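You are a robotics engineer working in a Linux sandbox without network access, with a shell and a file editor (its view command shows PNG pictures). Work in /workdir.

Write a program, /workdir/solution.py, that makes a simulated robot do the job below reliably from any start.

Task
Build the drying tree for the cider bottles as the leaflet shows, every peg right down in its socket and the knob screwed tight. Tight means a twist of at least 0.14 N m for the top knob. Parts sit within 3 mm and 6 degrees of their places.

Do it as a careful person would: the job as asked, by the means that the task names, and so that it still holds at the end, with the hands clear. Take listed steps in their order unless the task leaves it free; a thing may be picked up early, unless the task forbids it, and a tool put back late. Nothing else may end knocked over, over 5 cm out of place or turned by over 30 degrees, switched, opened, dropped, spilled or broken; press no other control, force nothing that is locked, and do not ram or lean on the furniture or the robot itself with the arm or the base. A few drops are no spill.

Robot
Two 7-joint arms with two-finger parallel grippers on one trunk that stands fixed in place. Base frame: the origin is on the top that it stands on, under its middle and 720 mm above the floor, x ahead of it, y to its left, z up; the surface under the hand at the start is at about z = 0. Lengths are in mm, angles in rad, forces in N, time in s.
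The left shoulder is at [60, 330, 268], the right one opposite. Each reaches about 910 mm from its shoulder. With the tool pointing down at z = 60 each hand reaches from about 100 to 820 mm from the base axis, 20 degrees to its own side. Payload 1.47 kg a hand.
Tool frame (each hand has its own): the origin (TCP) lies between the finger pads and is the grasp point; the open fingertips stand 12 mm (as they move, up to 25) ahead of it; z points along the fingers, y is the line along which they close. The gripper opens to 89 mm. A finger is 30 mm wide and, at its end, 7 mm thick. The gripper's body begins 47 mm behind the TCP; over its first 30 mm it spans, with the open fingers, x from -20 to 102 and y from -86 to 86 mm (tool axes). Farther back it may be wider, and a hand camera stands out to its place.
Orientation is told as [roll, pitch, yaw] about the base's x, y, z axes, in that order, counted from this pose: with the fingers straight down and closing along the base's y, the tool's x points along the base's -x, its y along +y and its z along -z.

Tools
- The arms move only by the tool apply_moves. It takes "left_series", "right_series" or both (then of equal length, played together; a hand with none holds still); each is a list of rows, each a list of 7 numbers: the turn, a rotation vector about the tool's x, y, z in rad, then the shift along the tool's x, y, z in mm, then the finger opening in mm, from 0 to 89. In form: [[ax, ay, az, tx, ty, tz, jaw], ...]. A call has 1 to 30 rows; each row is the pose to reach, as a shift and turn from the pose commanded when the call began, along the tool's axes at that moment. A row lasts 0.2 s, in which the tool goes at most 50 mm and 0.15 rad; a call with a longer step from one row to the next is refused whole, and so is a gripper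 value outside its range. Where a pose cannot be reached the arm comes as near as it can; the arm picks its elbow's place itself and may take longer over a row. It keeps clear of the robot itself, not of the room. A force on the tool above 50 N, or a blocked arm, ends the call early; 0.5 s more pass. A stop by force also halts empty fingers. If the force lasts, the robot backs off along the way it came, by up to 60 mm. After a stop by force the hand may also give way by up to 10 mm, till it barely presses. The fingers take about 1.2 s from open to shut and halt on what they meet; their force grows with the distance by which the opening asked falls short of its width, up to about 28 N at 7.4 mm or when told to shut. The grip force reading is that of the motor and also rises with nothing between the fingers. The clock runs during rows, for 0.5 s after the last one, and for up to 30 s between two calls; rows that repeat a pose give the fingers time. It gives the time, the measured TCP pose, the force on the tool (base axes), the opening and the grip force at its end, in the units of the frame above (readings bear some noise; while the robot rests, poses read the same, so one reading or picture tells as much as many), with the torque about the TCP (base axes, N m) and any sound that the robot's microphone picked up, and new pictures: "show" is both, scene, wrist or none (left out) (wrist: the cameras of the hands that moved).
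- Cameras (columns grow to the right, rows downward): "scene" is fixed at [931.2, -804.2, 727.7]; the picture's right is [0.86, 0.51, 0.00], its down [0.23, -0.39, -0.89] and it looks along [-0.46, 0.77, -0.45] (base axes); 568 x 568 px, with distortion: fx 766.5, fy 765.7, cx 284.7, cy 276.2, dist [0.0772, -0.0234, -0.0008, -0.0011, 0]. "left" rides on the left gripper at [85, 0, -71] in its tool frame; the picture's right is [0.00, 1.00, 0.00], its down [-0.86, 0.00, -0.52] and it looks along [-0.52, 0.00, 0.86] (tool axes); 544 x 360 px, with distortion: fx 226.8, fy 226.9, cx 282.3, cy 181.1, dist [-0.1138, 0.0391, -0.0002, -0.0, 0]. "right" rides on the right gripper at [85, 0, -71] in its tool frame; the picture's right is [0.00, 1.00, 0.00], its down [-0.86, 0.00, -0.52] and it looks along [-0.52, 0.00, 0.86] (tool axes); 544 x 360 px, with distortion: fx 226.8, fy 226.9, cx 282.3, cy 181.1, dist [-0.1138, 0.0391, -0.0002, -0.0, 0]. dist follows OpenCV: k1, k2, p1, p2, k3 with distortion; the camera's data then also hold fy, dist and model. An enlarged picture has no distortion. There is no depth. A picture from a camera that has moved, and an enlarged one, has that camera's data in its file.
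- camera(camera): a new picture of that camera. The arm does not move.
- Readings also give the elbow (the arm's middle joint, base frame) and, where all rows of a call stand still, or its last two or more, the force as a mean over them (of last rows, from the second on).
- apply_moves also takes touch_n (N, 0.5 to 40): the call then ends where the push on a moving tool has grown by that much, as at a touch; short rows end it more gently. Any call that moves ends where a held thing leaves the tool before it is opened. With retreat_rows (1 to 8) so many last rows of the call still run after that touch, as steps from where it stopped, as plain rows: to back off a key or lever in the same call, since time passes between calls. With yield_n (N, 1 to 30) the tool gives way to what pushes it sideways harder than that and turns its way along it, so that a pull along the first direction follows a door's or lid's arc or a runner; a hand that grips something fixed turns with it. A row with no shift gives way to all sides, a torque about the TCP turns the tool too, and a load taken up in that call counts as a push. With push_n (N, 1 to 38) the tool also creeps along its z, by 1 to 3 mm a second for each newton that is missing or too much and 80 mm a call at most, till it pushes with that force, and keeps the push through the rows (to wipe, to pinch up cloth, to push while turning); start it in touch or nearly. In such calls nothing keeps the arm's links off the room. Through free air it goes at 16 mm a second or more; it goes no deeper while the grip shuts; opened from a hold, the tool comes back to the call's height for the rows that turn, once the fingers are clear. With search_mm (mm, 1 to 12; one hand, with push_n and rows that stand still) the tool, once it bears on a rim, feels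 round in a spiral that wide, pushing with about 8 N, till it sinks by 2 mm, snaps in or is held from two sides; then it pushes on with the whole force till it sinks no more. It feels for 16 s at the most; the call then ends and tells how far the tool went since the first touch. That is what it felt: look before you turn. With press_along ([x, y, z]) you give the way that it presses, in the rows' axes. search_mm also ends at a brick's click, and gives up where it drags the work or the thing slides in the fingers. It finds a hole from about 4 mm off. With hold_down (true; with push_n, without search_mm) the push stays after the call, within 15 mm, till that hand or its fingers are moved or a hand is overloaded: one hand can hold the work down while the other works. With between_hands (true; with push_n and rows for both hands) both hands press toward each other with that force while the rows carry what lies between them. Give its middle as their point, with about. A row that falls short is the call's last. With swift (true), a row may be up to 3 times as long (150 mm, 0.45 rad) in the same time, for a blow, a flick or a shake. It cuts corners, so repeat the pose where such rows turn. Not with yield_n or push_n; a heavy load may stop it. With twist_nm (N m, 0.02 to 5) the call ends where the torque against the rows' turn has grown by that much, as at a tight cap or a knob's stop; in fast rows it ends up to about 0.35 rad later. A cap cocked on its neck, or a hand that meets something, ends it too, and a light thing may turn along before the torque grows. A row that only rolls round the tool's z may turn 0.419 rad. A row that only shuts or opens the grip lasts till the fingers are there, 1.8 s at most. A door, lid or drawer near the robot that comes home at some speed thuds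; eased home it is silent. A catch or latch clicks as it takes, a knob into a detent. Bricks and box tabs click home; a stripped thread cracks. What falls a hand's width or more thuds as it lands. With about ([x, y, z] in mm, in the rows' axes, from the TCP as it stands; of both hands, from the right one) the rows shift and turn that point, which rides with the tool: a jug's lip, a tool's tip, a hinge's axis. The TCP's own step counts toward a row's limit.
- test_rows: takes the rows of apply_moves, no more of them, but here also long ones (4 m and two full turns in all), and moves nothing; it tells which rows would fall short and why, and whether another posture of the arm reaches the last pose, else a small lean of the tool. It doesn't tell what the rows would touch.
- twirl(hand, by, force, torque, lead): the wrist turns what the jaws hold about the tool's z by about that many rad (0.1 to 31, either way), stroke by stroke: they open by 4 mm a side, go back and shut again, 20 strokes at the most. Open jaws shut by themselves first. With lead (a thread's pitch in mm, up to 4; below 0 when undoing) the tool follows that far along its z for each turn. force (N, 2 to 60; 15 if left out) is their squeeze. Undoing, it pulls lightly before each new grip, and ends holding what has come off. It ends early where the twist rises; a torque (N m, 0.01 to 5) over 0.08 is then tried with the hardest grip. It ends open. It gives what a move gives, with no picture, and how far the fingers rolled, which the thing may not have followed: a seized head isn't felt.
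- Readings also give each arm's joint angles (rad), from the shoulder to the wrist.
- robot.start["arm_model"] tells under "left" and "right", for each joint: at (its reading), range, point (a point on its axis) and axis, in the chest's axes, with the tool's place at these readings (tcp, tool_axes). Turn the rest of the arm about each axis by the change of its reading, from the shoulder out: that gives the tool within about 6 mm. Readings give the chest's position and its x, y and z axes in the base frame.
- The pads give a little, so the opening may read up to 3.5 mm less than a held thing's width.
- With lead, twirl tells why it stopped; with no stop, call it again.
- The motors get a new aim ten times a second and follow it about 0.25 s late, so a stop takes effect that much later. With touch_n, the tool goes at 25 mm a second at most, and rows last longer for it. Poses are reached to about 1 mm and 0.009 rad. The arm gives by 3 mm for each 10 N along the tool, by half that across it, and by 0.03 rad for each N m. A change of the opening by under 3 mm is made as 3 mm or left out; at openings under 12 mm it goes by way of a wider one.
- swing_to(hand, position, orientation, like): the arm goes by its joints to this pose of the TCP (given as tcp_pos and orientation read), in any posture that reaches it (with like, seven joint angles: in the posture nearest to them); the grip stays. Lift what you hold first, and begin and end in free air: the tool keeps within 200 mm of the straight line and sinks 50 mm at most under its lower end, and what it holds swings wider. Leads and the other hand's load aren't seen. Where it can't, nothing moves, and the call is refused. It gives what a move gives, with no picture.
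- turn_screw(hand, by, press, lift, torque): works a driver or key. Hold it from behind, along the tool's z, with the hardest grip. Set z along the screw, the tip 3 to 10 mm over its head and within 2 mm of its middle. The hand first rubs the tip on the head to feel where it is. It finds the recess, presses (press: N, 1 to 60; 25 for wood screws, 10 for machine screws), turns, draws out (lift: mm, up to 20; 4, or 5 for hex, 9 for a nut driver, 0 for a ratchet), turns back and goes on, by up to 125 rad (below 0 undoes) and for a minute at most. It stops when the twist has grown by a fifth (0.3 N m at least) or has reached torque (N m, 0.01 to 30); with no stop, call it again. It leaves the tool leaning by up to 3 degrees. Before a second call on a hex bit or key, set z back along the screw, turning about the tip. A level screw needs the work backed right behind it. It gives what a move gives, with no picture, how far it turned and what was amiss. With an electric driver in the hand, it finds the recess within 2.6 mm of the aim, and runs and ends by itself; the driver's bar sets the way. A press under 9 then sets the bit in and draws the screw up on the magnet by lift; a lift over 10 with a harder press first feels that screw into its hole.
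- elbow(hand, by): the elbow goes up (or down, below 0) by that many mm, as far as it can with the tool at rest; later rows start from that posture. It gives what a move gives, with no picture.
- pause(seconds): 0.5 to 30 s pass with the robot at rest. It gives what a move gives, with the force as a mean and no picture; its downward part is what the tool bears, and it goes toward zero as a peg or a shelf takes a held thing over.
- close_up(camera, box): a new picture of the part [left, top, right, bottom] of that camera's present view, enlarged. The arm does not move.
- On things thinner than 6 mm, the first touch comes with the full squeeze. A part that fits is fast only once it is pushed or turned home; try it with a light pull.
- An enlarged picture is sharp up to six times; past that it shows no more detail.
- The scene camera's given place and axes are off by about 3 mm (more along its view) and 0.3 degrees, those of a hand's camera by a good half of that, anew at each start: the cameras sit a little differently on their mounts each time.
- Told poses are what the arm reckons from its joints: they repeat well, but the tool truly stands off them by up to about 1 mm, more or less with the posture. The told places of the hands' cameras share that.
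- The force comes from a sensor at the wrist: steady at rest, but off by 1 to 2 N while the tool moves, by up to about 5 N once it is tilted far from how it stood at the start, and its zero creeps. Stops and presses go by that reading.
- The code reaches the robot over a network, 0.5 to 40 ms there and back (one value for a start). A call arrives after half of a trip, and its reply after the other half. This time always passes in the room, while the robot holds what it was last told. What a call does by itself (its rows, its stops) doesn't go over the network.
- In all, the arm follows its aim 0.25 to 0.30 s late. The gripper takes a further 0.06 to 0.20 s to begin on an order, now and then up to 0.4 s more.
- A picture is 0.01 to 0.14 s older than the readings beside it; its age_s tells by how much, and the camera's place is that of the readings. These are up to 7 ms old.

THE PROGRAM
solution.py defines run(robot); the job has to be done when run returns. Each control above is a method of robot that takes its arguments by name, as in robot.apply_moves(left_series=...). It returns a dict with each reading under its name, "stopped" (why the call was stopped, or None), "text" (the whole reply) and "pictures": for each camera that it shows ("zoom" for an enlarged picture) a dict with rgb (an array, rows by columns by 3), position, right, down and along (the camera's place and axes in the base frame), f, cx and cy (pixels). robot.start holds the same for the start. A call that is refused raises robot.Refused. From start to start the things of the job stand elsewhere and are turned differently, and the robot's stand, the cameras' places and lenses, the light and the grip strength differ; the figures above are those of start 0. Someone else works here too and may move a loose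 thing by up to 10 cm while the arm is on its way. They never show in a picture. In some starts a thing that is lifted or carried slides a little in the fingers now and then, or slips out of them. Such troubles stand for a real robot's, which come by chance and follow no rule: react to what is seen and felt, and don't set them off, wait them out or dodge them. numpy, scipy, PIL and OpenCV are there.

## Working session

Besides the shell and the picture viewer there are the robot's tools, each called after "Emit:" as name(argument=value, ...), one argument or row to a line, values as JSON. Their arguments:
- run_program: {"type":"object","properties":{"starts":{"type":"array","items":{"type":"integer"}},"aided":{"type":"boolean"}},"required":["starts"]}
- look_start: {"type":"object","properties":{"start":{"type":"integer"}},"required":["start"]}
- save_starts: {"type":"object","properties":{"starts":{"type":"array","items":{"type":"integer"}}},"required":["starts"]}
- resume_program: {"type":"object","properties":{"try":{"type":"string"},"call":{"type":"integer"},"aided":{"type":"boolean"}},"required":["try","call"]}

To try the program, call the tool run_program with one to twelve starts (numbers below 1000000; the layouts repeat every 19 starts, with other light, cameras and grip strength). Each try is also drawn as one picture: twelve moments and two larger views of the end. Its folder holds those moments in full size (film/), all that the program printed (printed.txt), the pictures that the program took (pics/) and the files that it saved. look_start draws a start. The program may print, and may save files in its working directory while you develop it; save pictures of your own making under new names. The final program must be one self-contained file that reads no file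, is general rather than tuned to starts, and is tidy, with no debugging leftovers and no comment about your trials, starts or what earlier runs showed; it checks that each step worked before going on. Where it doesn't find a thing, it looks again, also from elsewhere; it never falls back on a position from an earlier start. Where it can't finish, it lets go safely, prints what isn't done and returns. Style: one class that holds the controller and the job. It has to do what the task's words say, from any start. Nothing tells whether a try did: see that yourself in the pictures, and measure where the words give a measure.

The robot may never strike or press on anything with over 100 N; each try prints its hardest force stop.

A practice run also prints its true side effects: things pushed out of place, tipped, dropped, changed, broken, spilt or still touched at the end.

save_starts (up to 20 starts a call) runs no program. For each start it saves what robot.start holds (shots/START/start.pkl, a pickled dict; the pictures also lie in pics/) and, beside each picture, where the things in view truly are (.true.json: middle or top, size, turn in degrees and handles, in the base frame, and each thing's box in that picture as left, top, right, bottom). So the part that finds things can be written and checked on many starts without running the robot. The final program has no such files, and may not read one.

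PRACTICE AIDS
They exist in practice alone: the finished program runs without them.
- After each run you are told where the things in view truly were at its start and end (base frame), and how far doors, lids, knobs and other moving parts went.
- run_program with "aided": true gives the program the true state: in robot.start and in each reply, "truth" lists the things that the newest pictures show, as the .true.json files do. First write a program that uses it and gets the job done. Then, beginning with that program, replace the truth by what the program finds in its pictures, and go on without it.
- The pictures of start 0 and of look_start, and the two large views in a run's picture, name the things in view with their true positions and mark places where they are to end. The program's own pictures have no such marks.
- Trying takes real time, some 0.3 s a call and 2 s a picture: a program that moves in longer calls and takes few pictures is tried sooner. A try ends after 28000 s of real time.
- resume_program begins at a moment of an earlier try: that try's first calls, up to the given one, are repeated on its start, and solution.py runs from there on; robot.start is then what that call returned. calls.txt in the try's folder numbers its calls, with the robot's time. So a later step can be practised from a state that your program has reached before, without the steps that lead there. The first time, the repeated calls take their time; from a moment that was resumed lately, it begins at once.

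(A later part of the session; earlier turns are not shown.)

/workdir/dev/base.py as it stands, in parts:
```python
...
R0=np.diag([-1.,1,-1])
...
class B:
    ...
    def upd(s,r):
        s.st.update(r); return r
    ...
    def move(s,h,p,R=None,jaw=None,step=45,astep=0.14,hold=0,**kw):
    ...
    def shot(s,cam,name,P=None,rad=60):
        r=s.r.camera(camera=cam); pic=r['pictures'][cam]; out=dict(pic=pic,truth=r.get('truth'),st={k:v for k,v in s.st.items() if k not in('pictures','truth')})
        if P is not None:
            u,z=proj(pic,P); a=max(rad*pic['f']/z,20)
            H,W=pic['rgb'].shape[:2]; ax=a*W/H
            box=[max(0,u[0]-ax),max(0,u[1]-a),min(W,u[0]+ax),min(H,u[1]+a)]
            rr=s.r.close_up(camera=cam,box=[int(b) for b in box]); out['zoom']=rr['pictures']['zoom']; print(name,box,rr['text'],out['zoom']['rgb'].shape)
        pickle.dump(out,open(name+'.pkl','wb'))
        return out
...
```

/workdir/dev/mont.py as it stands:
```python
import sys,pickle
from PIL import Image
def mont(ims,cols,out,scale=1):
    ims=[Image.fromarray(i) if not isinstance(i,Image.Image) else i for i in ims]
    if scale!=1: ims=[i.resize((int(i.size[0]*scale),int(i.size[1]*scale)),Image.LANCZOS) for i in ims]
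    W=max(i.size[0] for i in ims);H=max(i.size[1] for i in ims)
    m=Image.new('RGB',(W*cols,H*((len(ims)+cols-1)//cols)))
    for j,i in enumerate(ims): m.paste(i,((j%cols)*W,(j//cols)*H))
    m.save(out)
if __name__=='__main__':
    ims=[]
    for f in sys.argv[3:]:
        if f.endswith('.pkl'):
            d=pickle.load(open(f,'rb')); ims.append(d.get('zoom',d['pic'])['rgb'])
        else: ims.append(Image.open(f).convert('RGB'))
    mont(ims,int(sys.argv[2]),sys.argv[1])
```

View /workdir/tmp/a.png

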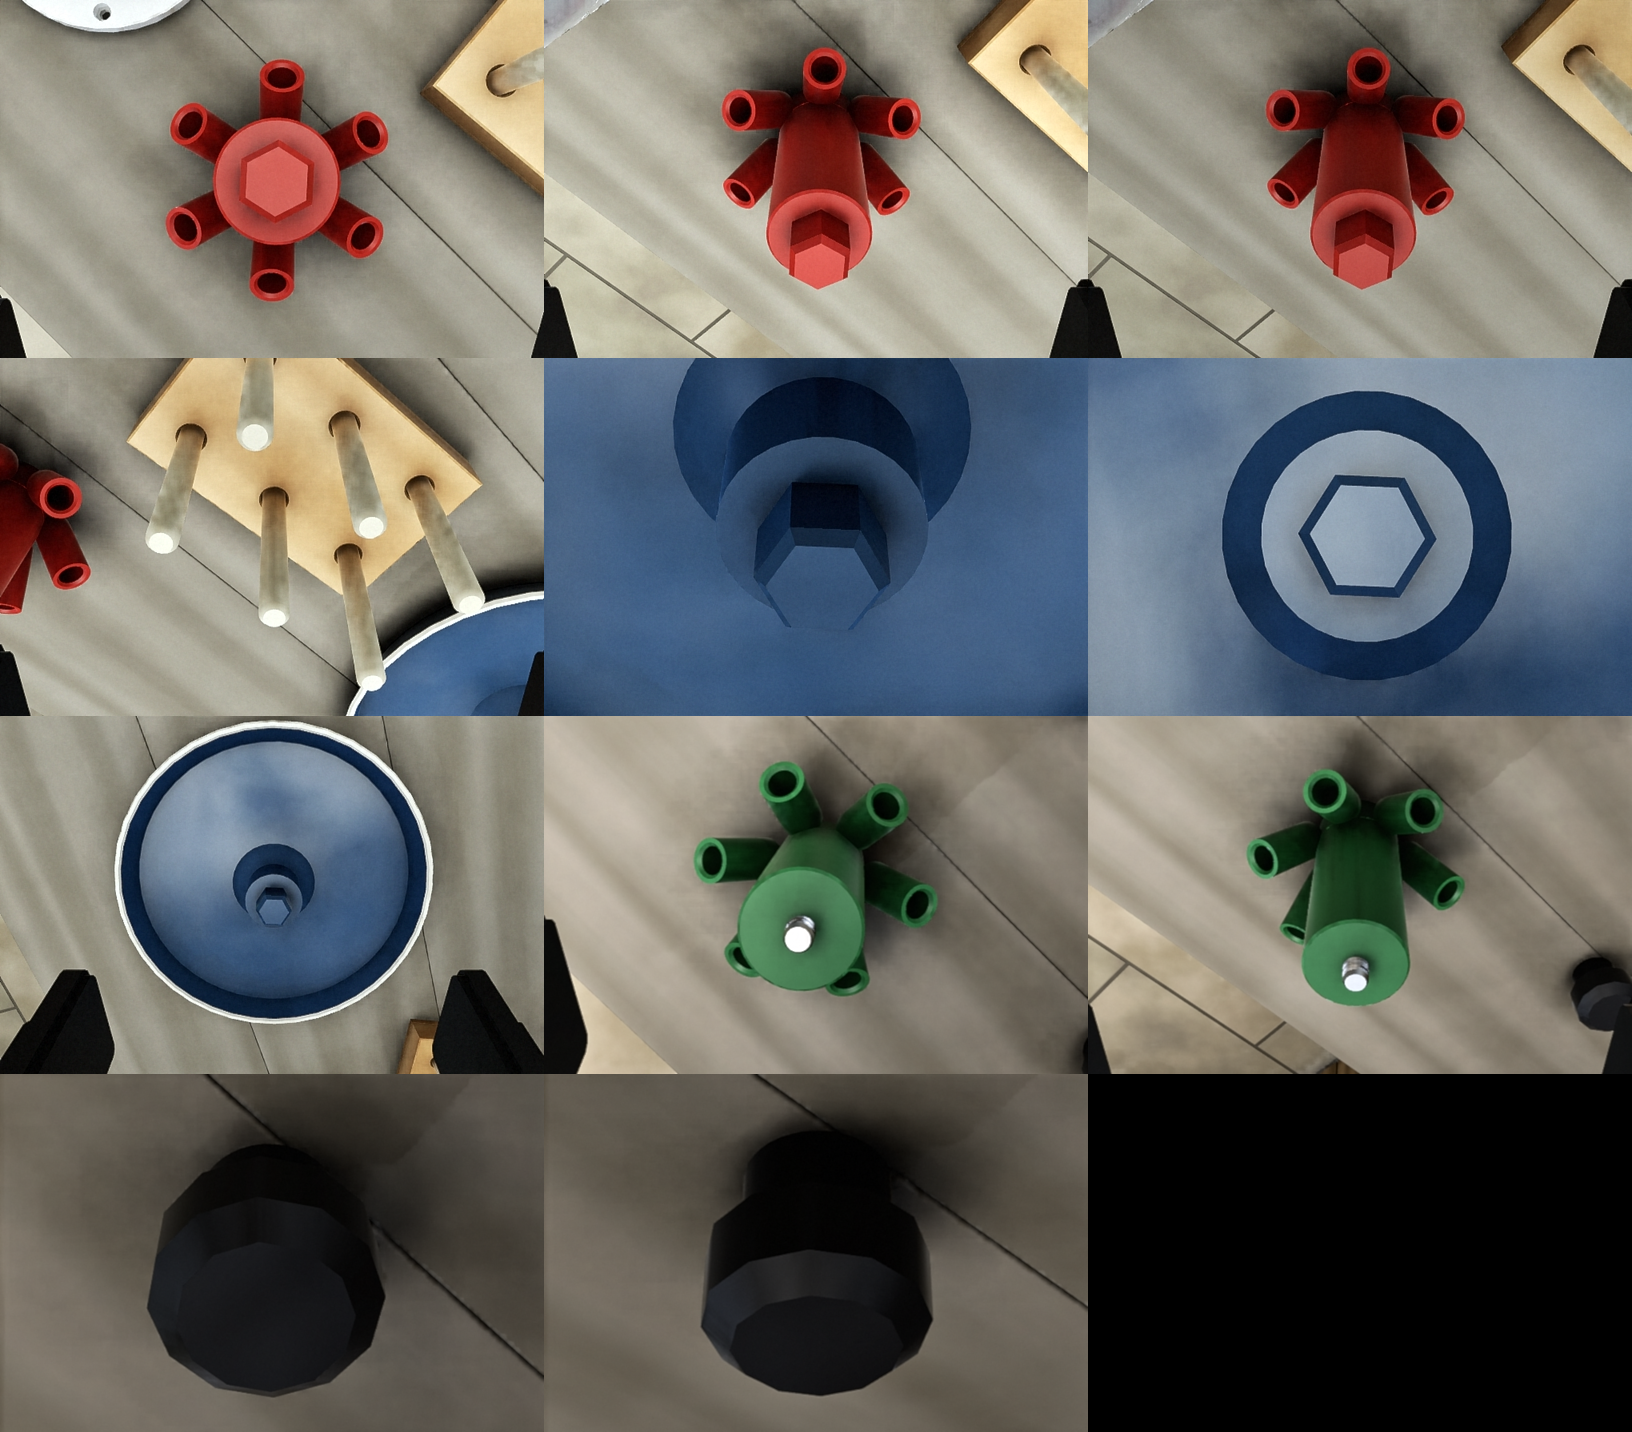

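View /workdir/tmp/b.png

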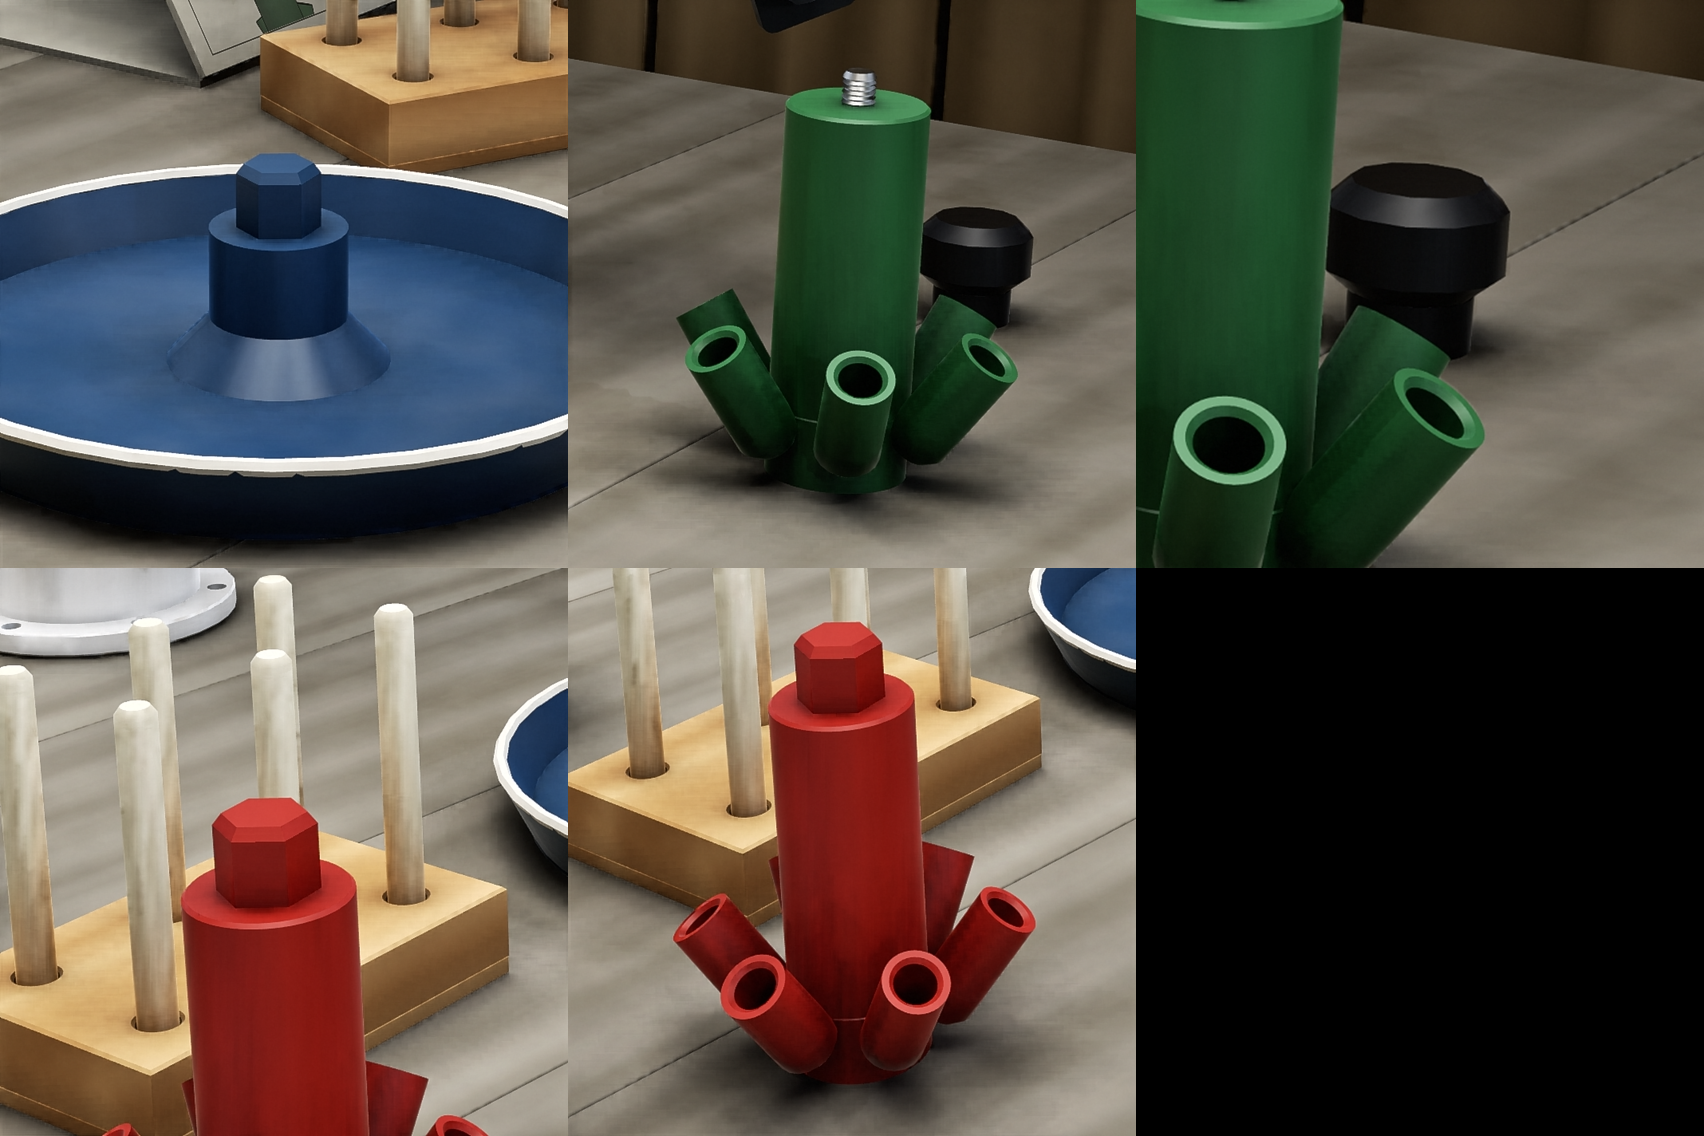

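```bash
cd /workdir; cat > dev/vis0.py <<'E'
import numpy as np, cv2, pickle
from scipy.spatial.transform import Rotation as Rot
from scipy.optimize import least_squares
def Rz(a): return Rot.from_rotvec([0,0,a]).as_matrix()
def unit(v): v=np.asarray(v,float); return v/np.linalg.norm(v,axis=-1,keepdims=True)
class View:
    def __init__(s,pic):
        s.rgb=pic['rgb']; s.C=np.array(pic['position'],float); s.R=np.array([pic['right'],pic['down'],pic['along']],float)
        u,_,vt=np.linalg.svd(s.R); s.R=u@vt
        s.f=np.array([pic['f'],pic.get('fy',pic['f'])]); s.c=np.array([pic['cx'],pic['cy']]); s.k=pic.get('dist',np.zeros(5))
        s.img=cv2.GaussianBlur(np.sqrt(s.rgb.astype(np.float32)/255+0.01),(0,0),0.8)
    def proj(s,P):
        d=(np.asarray(P)-s.C)@s.R.T; x=d[...,:2]/d[...,2:]; r2=(x*x).sum(-1,keepdims=True)
        return x*(1+s.k[0]*r2+s.k[1]*r2*r2)*s.f+s.c
    def ray(s,uv):
        x=(np.asarray(uv,float)-s.c)/s.f; y=x.copy()
        for _ in range(8):
            r2=(y*y).sum(-1,keepdims=True); y=x/(1+s.k[0]*r2+s.k[1]*r2*r2)
        return unit(np.concatenate([y,np.ones_like(y[...,:1])],-1)@s.R)
    def onz(s,uv,z):
        d=s.ray(uv); return s.C+d*((z-s.C[2])/d[...,2:])
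def basis(a):
    a=unit(a); u=unit(np.cross(a,[0,0,1.]) if abs(a[2])<0.99 else [1.,0,0]); return u,np.cross(a,u)
def circle(c,a,r,n):
    u,v=basis(a); t=np.arange(n)[:,None]*2*np.pi/n
    return c+r*(np.cos(t)*u+np.sin(t)*v), -np.sin(t)*u+np.cos(t)*v
def seg(a,b,n):
    t=(np.arange(n)[:,None]+.5)/n; return a+t*(b-a), np.tile(unit(b-a),(n,1))
def sil(a,b,r,C,n):
    ax=unit(b-a); d=C-a; d=d-ax*(d@ax); D=np.linalg.norm(d); u=d/D; v=np.cross(ax,u); c=min(r/D,.99); sn=np.sqrt(1-c*c)
    A=seg(a+r*(c*u+sn*v),b+r*(c*u+sn*v),n); Bq=seg(a+r*(c*u-sn*v),b+r*(c*u-sn*v),n)
    return np.vstack([A[0],Bq[0]]),np.vstack([A[1],Bq[1]])
def hidden(P,C,cyls,eps=1.0):
    d=C-P; L=np.linalg.norm(d,axis=1); d=d/L[:,None]; h=np.zeros(len(P),bool)
    for a,b,r in cyls:
        ax=b-a; H=np.linalg.norm(ax); ax=ax/H; o=P-a; oz=o@ax; dz=d@ax; dz=np.where(abs(dz)<1e-9,1e-9,dz)
        op=o-oz[:,None]*ax; dp=d-dz[:,None]*ax
        A=(dp*dp).sum(1)+1e-12; Bq=(op*dp).sum(1); D=Bq*Bq-A*((op*op).sum(1)-r*r); sq=np.sqrt(np.maximum(D,0))
        t0=np.maximum((-Bq-sq)/A,np.minimum(-oz/dz,(H-oz)/dz)); t1=np.minimum((-Bq+sq)/A,np.maximum(-oz/dz,(H-oz)/dz))
        h|=(D>0)&(np.minimum(t1,L)>np.maximum(t0,eps))
    return h
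def match(v,P,T,w):
    u=v.proj(P); t=unit(v.proj(P+0.1*T)-u); n=np.stack([-t[:,1],t[:,0]],1)
    st=0.5; o=np.arange(-w-1,w+1.01,st)
    prof=0
    for k in(-1.5,0,1.5):
        q=(u[:,None]+n[:,None]*o[None,:,None]+k*t[:,None]).astype(np.float32)
        prof=prof+cv2.remap(v.img,q[...,0],q[...,1],cv2.INTER_LINEAR,borderMode=cv2.BORDER_REPLICATE)/3
    g=np.linalg.norm(prof[:,2:]-prof[:,:-2],axis=2); o=o[1:-1]
    pk=np.zeros_like(g,bool); pk[:,1:-1]=(g[:,1:-1]>=g[:,:-2])&(g[:,1:-1]>g[:,2:])
    sc=np.sqrt(g)*pk*np.exp(-0.5*(o/(0.7*w))**2); i=np.clip(sc.argmax(1),1,len(o)-2); j=np.arange(len(i))
    a,b,c=g[j,i-1],g[j,i],g[j,i+1]; off=o[i]+st*0.5*(a-c)/np.minimum(a-2*b+c,-1e-9)
    H,W=v.rgb.shape[:2]
    ok=(sc[j,i]>0)&(b>0.012)&(u[:,0]>3)&(u[:,0]<W-4)&(u[:,1]>3)&(u[:,1]<H-4)
    return u+n*np.where(ok,off,0)[:,None],n,ok
def draw(v,P,s=2,col=(255,255,0),im=None):
    if im is None: im=cv2.resize(v.rgb,None,fx=s,fy=s,interpolation=cv2.INTER_CUBIC)
    for u in v.proj(P): cv2.circle(im,tuple(int(x) for x in np.round((u+.5)*s-.5)),1,col,-1)
    return im
E
cat > dev/fit_geo.py <<'E'
import sys; sys.path.insert(0,'dev')
from vis0 import *
from mont import mont
Z=np.array([0,0,1.])
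def tier(g,C,red):
    E=[];cy=[(Z*0.3,Z*(g['H']-1.2),g['R']-.3)]
    E.append(circle(Z*g['H'],Z,g['Rt'],48)); E.append(sil(Z*50,Z*112,g['R'],C,20)); E.append(circle(Z*(g['H']-g['R']+g['Rt']),Z,g['R'],48))
    for k in range(6):
        e=Rz(k*np.pi/3)[:,0]; a=e*np.sin(g['al'])+Z*np.cos(g['al']); m=e*g['rm']+Z*g['zm']
        E.append(circle(m,a,g['ro'],32)); E.append(sil(m-a*26,m,g['ro'],C,10)); cy.append((m-a*35,m-a*.3,g['ro']-.3))
        E.append(circle(m,a,g['rc'],24))
    if red:
        for k in range(6):
            a,b=Rz(k*np.pi/3)[:,0],Rz((k+1)*np.pi/3)[:,0]
            E.append(seg(a*g['hr']+Z*g['hz'],b*g['hr']+Z*g['hz'],8))
            E.append(seg(a*g['hR']+Z*g['hZ'],b*g['hR']+Z*g['hZ'],8))
        cy.append((Z*110,Z*132.5,11.5))
    return np.vstack([e[0] for e in E]),np.vstack([e[1] for e in E]),cy
def run(files,pos,yaw,red):
    g=dict(H=117 if red else 115,R=20,Rt=19,al=np.radians(40),rm=46.5,zm=44,ro=9.5,rc=7.6,hr=11.5,hz=135,hR=13.8,hZ=133)
    if len(sys.argv)>1: g.update(eval(sys.argv[1]))
    keys=list(g) if red else list(g)[:8]
    V=[View(pickle.load(open(f,'rb'))['zoom']) for f in files]
    x=np.r_[[g[k] for k in keys],np.zeros(6*len(V))]; x0=x.copy()
    def pts(x,i):
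        gg=dict(g);gg.update(zip(keys,x)); d=x[len(keys)+6*i:][:6]; R=Rot.from_rotvec(d[3:]).as_matrix()@Rz(yaw); p=pos+d[:3]
        C=R.T@(V[i].C-p); P,T,cy=tier(gg,C,red); return P@R.T+p,T@R.T,~hidden(P,C,cy)
    sig=np.r_[[3 if k!='al' else .1 for k in keys],np.tile([3,3,3,.004,.004,.02],len(V))]
    for it,w in enumerate([14,14,10,10,6,6,4,4,3,2,2,2]):
        M=[]
        for i,v in enumerate(V):
            P,T,vis=pts(x,i); q,n,ok=match(v,P,T,w); M.append((q,n,ok&vis))
        s=sig.copy()
        if it<4: s[:len(keys)]*=1e-3
        def res(x):
            return np.concatenate([((v.proj(pts(x,i)[0])-M[i][0])*M[i][1]).sum(1)[M[i][2]] for i,v in enumerate(V)]+[(x-x0)/s*1])
        for _ in range(3):
            r=res(x); J=np.stack([(res(x+np.eye(len(x))[k]*1e-4)-r)/1e-4 for k in range(len(x))],1)
            W=1/(1+(r/(w/4))**2); W[-len(x):]=1
            x=x-np.linalg.solve(J.T@(J*W[:,None]),J.T@(W*r))
    print({k:round(v,3) for k,v in zip(keys,x)},np.median(abs(r)),np.degrees(x[3])); print(x[len(keys):].reshape(-1,6).round(3))
    return [draw(v,pts(x,i)[0][pts(x,i)[2]]) for i,v in enumerate(V)]
d='runs/004_start12/'
ims=run([d+n+'.pkl' for n in('red_top','red_a','s_red')],np.array([197,-245,0.]),np.radians(117),True)
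ims+=run([d+n+'.pkl' for n in('green_top','green_a','s_green')],np.array([639,185,0.]),np.radians(-102),False)
mont([ims[0][:,200:900],ims[1][:,200:900],ims[2][:,200:1000],ims[5][:,200:1000]],4,'tmp/a.png',0.65)
E
time python3 dev/fit_geo.py
```

```text
{'H': np.float64(115.634), 'R': np.float64(20.965), 'Rt': np.float64(19.941), 'al': np.float64(0.613), 'rm': np.float64(45.814), 'zm': np.float64(45.615), 'ro': np.float64(9.71), 'rc': np.float64(7.635), 'hr': np.float64(10.405), 'hz': np.float64(135.525), 'hR': np.float64(12.686), 'hZ': np.float64(132.565)} 0.19342235135434221 35.118673710128014
[[-1.980e-01  9.140e-01 -9.690e-01 -1.000e-03  3.000e-03  0.000e+00]
 [-8.690e-01  6.980e-01 -1.187e+00 -0.000e+00  4.000e-03  0.000e+00]
 [-3.320e-01  7.230e-01  2.499e+00  2.000e-03 -1.000e-03  3.000e-03]]
{'H': np.float64(114.767), 'R': np.float64(20.937), 'Rt': np.float64(20.958), 'al': np.float64(0.616), 'rm': np.float64(45.815), 'zm': np.float64(45.425), 'ro': np.float64(9.741), 'rc': np.float64(6.106)} 0.4488863481073807 35.277703333736696
[[-1.600e-01 -2.885e+00 -2.814e+00 -0.000e+00  1.000e-02 -7.000e-03]
 [-5.230e-01 -2.498e+00  4.000e-01 -2.000e-03 -3.000e-03 -1.000e-03]
 [-2.387e+00  1.352e+00  3.707e+00  7.000e-03 -3.000e-03 -1.000e-03]]
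real	0m14.578s
user	0m18.133s
sys	0m0.184s
```

View /workdir/tmp/a.png

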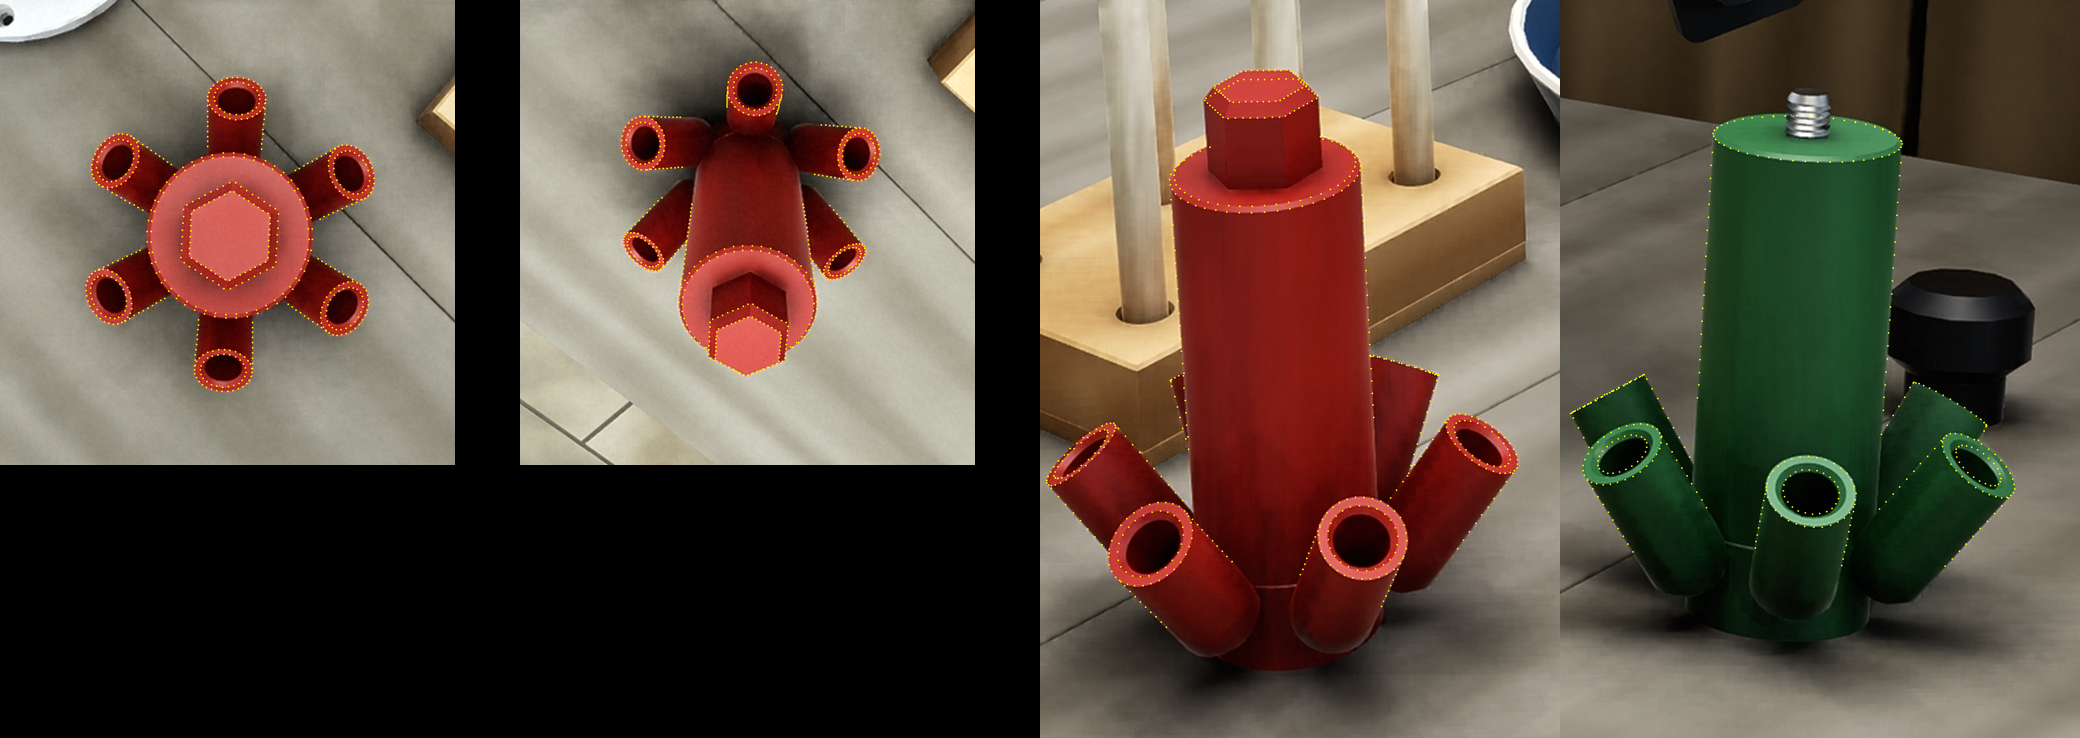

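```bash
cd /workdir; cat > dev/fit_geo2.py <<'E'
import sys; sys.path.insert(0,'dev')
from vis0 import *
from mont import mont
Z=np.array([0,0,1.])
def dish(g,C):
    E=[circle(Z*g['H'],Z,g['R'],48),sil(Z*25,Z*48,g['R'],C,8),circle(Z*g['zf'],Z,g['rf'],48),circle(Z*g['zc'],Z,g['R'],48),circle(Z*g['zr'],Z,g['rr'],90),circle(Z*g['zi'],Z,g['ri'],90),circle(Z*g['zf'],Z,g['rb'],90)]
    cy=[(Z*0.3,Z*(g['H']-.3),g['R']-.3),(Z*45,Z*66.5,10.8)]
    for k in range(6):
        a,b=Rz(k*np.pi/3)[:,0],Rz((k+1)*np.pi/3)[:,0]
        E.append(seg(a*10.4+Z*70,b*10.4+Z*70,8)); E.append(seg(a*12.7+Z*67,b*12.7+Z*67,8))
    return np.vstack([e[0] for e in E]),np.vstack([e[1] for e in E]),cy
def knob(g,C):
    E=[];cy=[(Z*g['z0'],Z*(g['z1']-.3),g['R']*.95),(Z*0,Z*20,g['r']-.3)]
    for k in range(12):
        a,b=Rz(k*np.pi/6)[:,0],Rz((k+1)*np.pi/6)[:,0]
        for r,z in((g['rt'],36),(g['R'],g['z1']),(g['R'],g['z0'])): E.append(seg(a*r+Z*z,b*r+Z*z,5))
    E.append(sil(Z*1,Z*10,g['r'],C,8));E.append(circle(Z*0,Z,g['r'],24))
    return np.vstack([e[0] for e in E]),np.vstack([e[1] for e in E]),cy
def run(model,g,files,pos,yaw):
    keys=list(g)
    V=[View(pickle.load(open(f,'rb'))['zoom']) for f in files]
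    x=np.r_[[g[k] for k in keys],np.zeros(6*len(V))]; x0=x.copy()
    def pts(x,i):
        gg=dict(g);gg.update(zip(keys,x)); d=x[len(keys)+6*i:][:6]; R=Rot.from_rotvec(d[3:]).as_matrix()@Rz(yaw); p=pos+d[:3]
        C=R.T@(V[i].C-p); P,T,cy=model(gg,C); return P@R.T+p,T@R.T,~hidden(P,C,cy)
    sig=np.r_[[3 for k in keys],np.tile([3,3,3,.004,.004,.02],len(V))]
    for it,w in enumerate([14,14,10,10,10,10,6,6,4,4,3,2,2,2]):
        M=[]
        for i,v in enumerate(V):
            P,T,vis=pts(x,i); q,n,ok=match(v,P,T,w); M.append((q,n,ok&vis))
        s=sig.copy()
        if it<3: s[:len(keys)]*=1e-3
        def res(x):
            return np.concatenate([((v.proj(pts(x,i)[0])-M[i][0])*M[i][1]).sum(1)[M[i][2]] for i,v in enumerate(V)]+[(x-x0)/s*1])
        for _ in range(2):
            r=res(x); J=np.stack([(res(x+np.eye(len(x))[k]*1e-4)-r)/1e-4 for k in range(len(x))],1)
            W=1/(1+(r/(w/4))**2); W[-len(x):]=1
            x=x-np.linalg.solve(J.T@(J*W[:,None]),J.T@(W*r))
    print({k:round(float(v),2) for k,v in zip(keys,x)},np.median(abs(r))); np.set_printoptions(suppress=True); print(x[len(keys):].reshape(-1,6).round(3))
    return [draw(v,pts(x,i)[0][pts(x,i)[2]]) for i,v in enumerate(V)]
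d='runs/004_start12/'
ims=run(dish,dict(H=50,R=21,zf=8,rf=33,zc=20,zr=28,rr=124,zi=28,ri=119,rb=112),[d+n+'.pkl' for n in('dish_a','dish_w','s_dish','dish_top')],np.array([369,67,0.]),np.radians(-34))
ims+=run(knob,dict(z0=16,z1=30,R=19,r=13,rt=14),[d+n+'.pkl' for n in('knob_a','knob_b','s_knob')],np.array([734,329,0.]),np.radians(-87))
mont([ims[0],ims[1],ims[2][200:916],ims[4],ims[5],ims[6][200:916]],3,'tmp/a.png',0.55)
E
time python3 dev/fit_geo2.py
cat > dev/top.py <<'E'
import sys; sys.path.insert(0,'dev')
from vis0 import *
from mont import mont
ims=[]
for i in [0,13,4,14,9,10,11,17,12,7,16,5]:
    d=pickle.load(open(f'shots/{i}/start.pkl','rb')); v=View(d['pictures']['scene'])
    x,y=np.meshgrid(np.arange(-150,950,2.5),np.arange(-450,950,2.5),indexing='ij'); P=np.stack([x,y,0*x],-1)
    u=v.proj(P).astype(np.float32); im=cv2.remap(v.rgb,u[...,0],u[...,1],cv2.INTER_LINEAR)
    for k in range(0,1000,200): cv2.line(im,(0,int((k+150)/2.5)),(560,int((k+150)/2.5)),(255,255,0),1)
    for k in range(-400,1000,200): cv2.line(im,(int((k+450)/2.5),0),(int((k+450)/2.5),440),(255,255,0),1)
    cv2.putText(im,str(i),(5,20),0,.7,(255,0,0),2); ims.append(im)
mont(ims,4,'tmp/b.png',0.85)
E
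python3 dev/top.py
```

```text
{'H': 52.61, 'R': 20.79, 'zf': 9.62, 'rf': 33.72, 'zc': 24.79, 'zr': 27.38, 'rr': 119.94, 'zi': 27.5, 'ri': 119.84, 'rb': 111.07} 0.24621185656251388
[[-2.121 -0.533 -1.83   0.001 -0.003 -0.004]
 [-0.573  0.174 -4.832  0.    -0.     0.001]
 [-2.475 -1.7    2.348  0.009 -0.002  0.001]
 [-1.09   0.37  -1.413 -0.001  0.001 -0.   ]]
{'z0': 17.12, 'z1': 30.98, 'R': 18.98, 'r': 12.79, 'rt': 13.99} 0.1831972619939613
[[-0.404 -1.312  1.77  -0.    -0.001  0.002]
 [-0.755 -0.319  1.774  0.    -0.     0.002]
 [-0.277 -1.148 -1.581 -0.001  0.    -0.003]]
real	0m6.523s
user	0m9.451s
sys	0m0.104s
```

View /workdir/tmp/a.png

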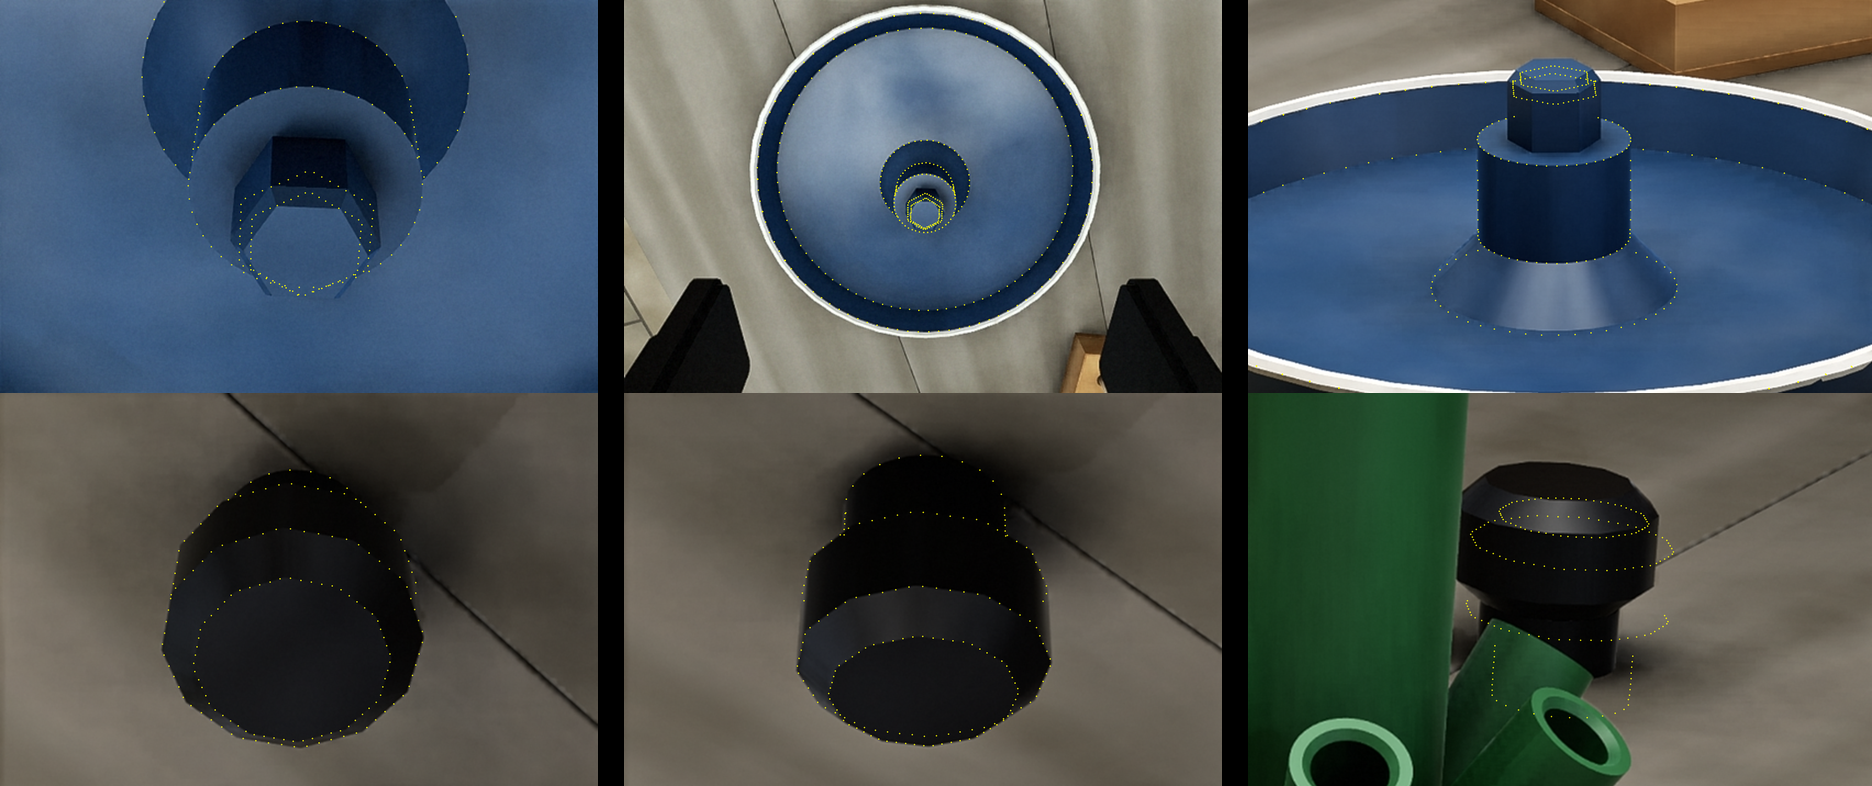

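View /workdir/tmp/b.png

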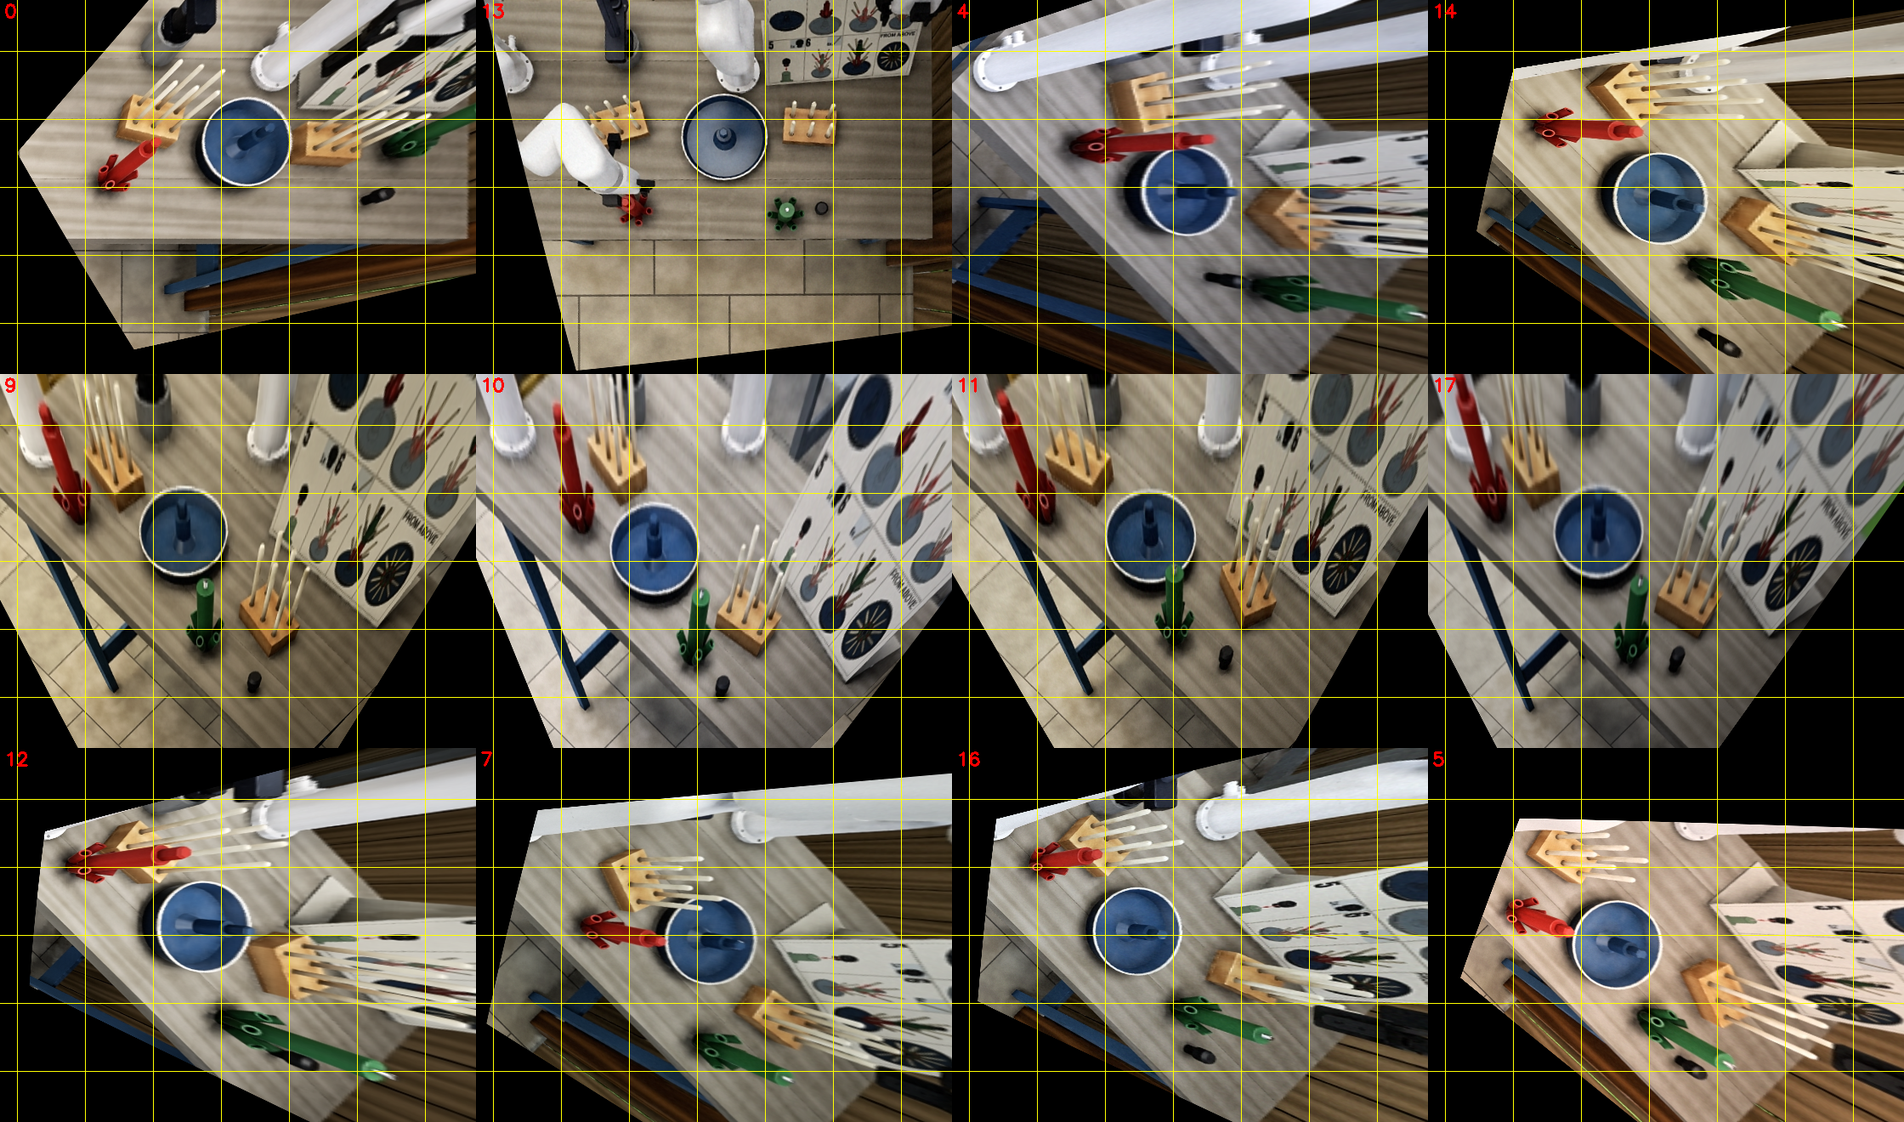

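```bash
cd /workdir
cat > dev/e2.py <<'E'
def run(robot):
    b=B(robot)
    C=robot.start['pictures']['scene']['position']
    P=np.array([380,-130,270.])
    az=np.arctan2(C[1]-P[1],C[0]-P[0])
    b.move('right',P,R0)
    print(az)
    def sw(h,p,R,like=None):
        t=b.st['t'];q=np.array(b.st[h+'_joint angles'])
        kw={} if like is None else dict(like=[float(x) for x in like])
        try: r=b.upd(robot.swing_to(hand=h,position=[float(x) for x in p],orientation=[float(x) for x in Rot.from_matrix(R@R0).as_euler('xyz')],**kw))
        except robot.Refused as e: print('REF',e); return
        print(r['text']); print('dt',r['t']-t,(np.array(r[h+'_joint angles'])-q).round(2))
    sw('right',P,Rz(az)@R0)
    for j in (89,42,30,12):
        b.move('right',P,Rz(az)@R0,jaw=j,hold=6); b.shot('scene',f'g_a{j}',P+[0,0,60],130); b.shot('right',f'w{j}')
    sw('right',P,Rz(az+np.pi/2)@R0)
    b.shot('scene',f'g_b12',P+[0,0,60],130)
    b.shot('scene',f'g_w',P+[0,0,160],230)
    print(robot.test_rows(right_series=[[0,0,0,0,0,-100,12],[0,0,0,400,0,-100,12],[0,0,0,800,0,-100,12]]))
E
cat dev/base.py dev/e2.py > solution.py
```

```text
(no output)
```

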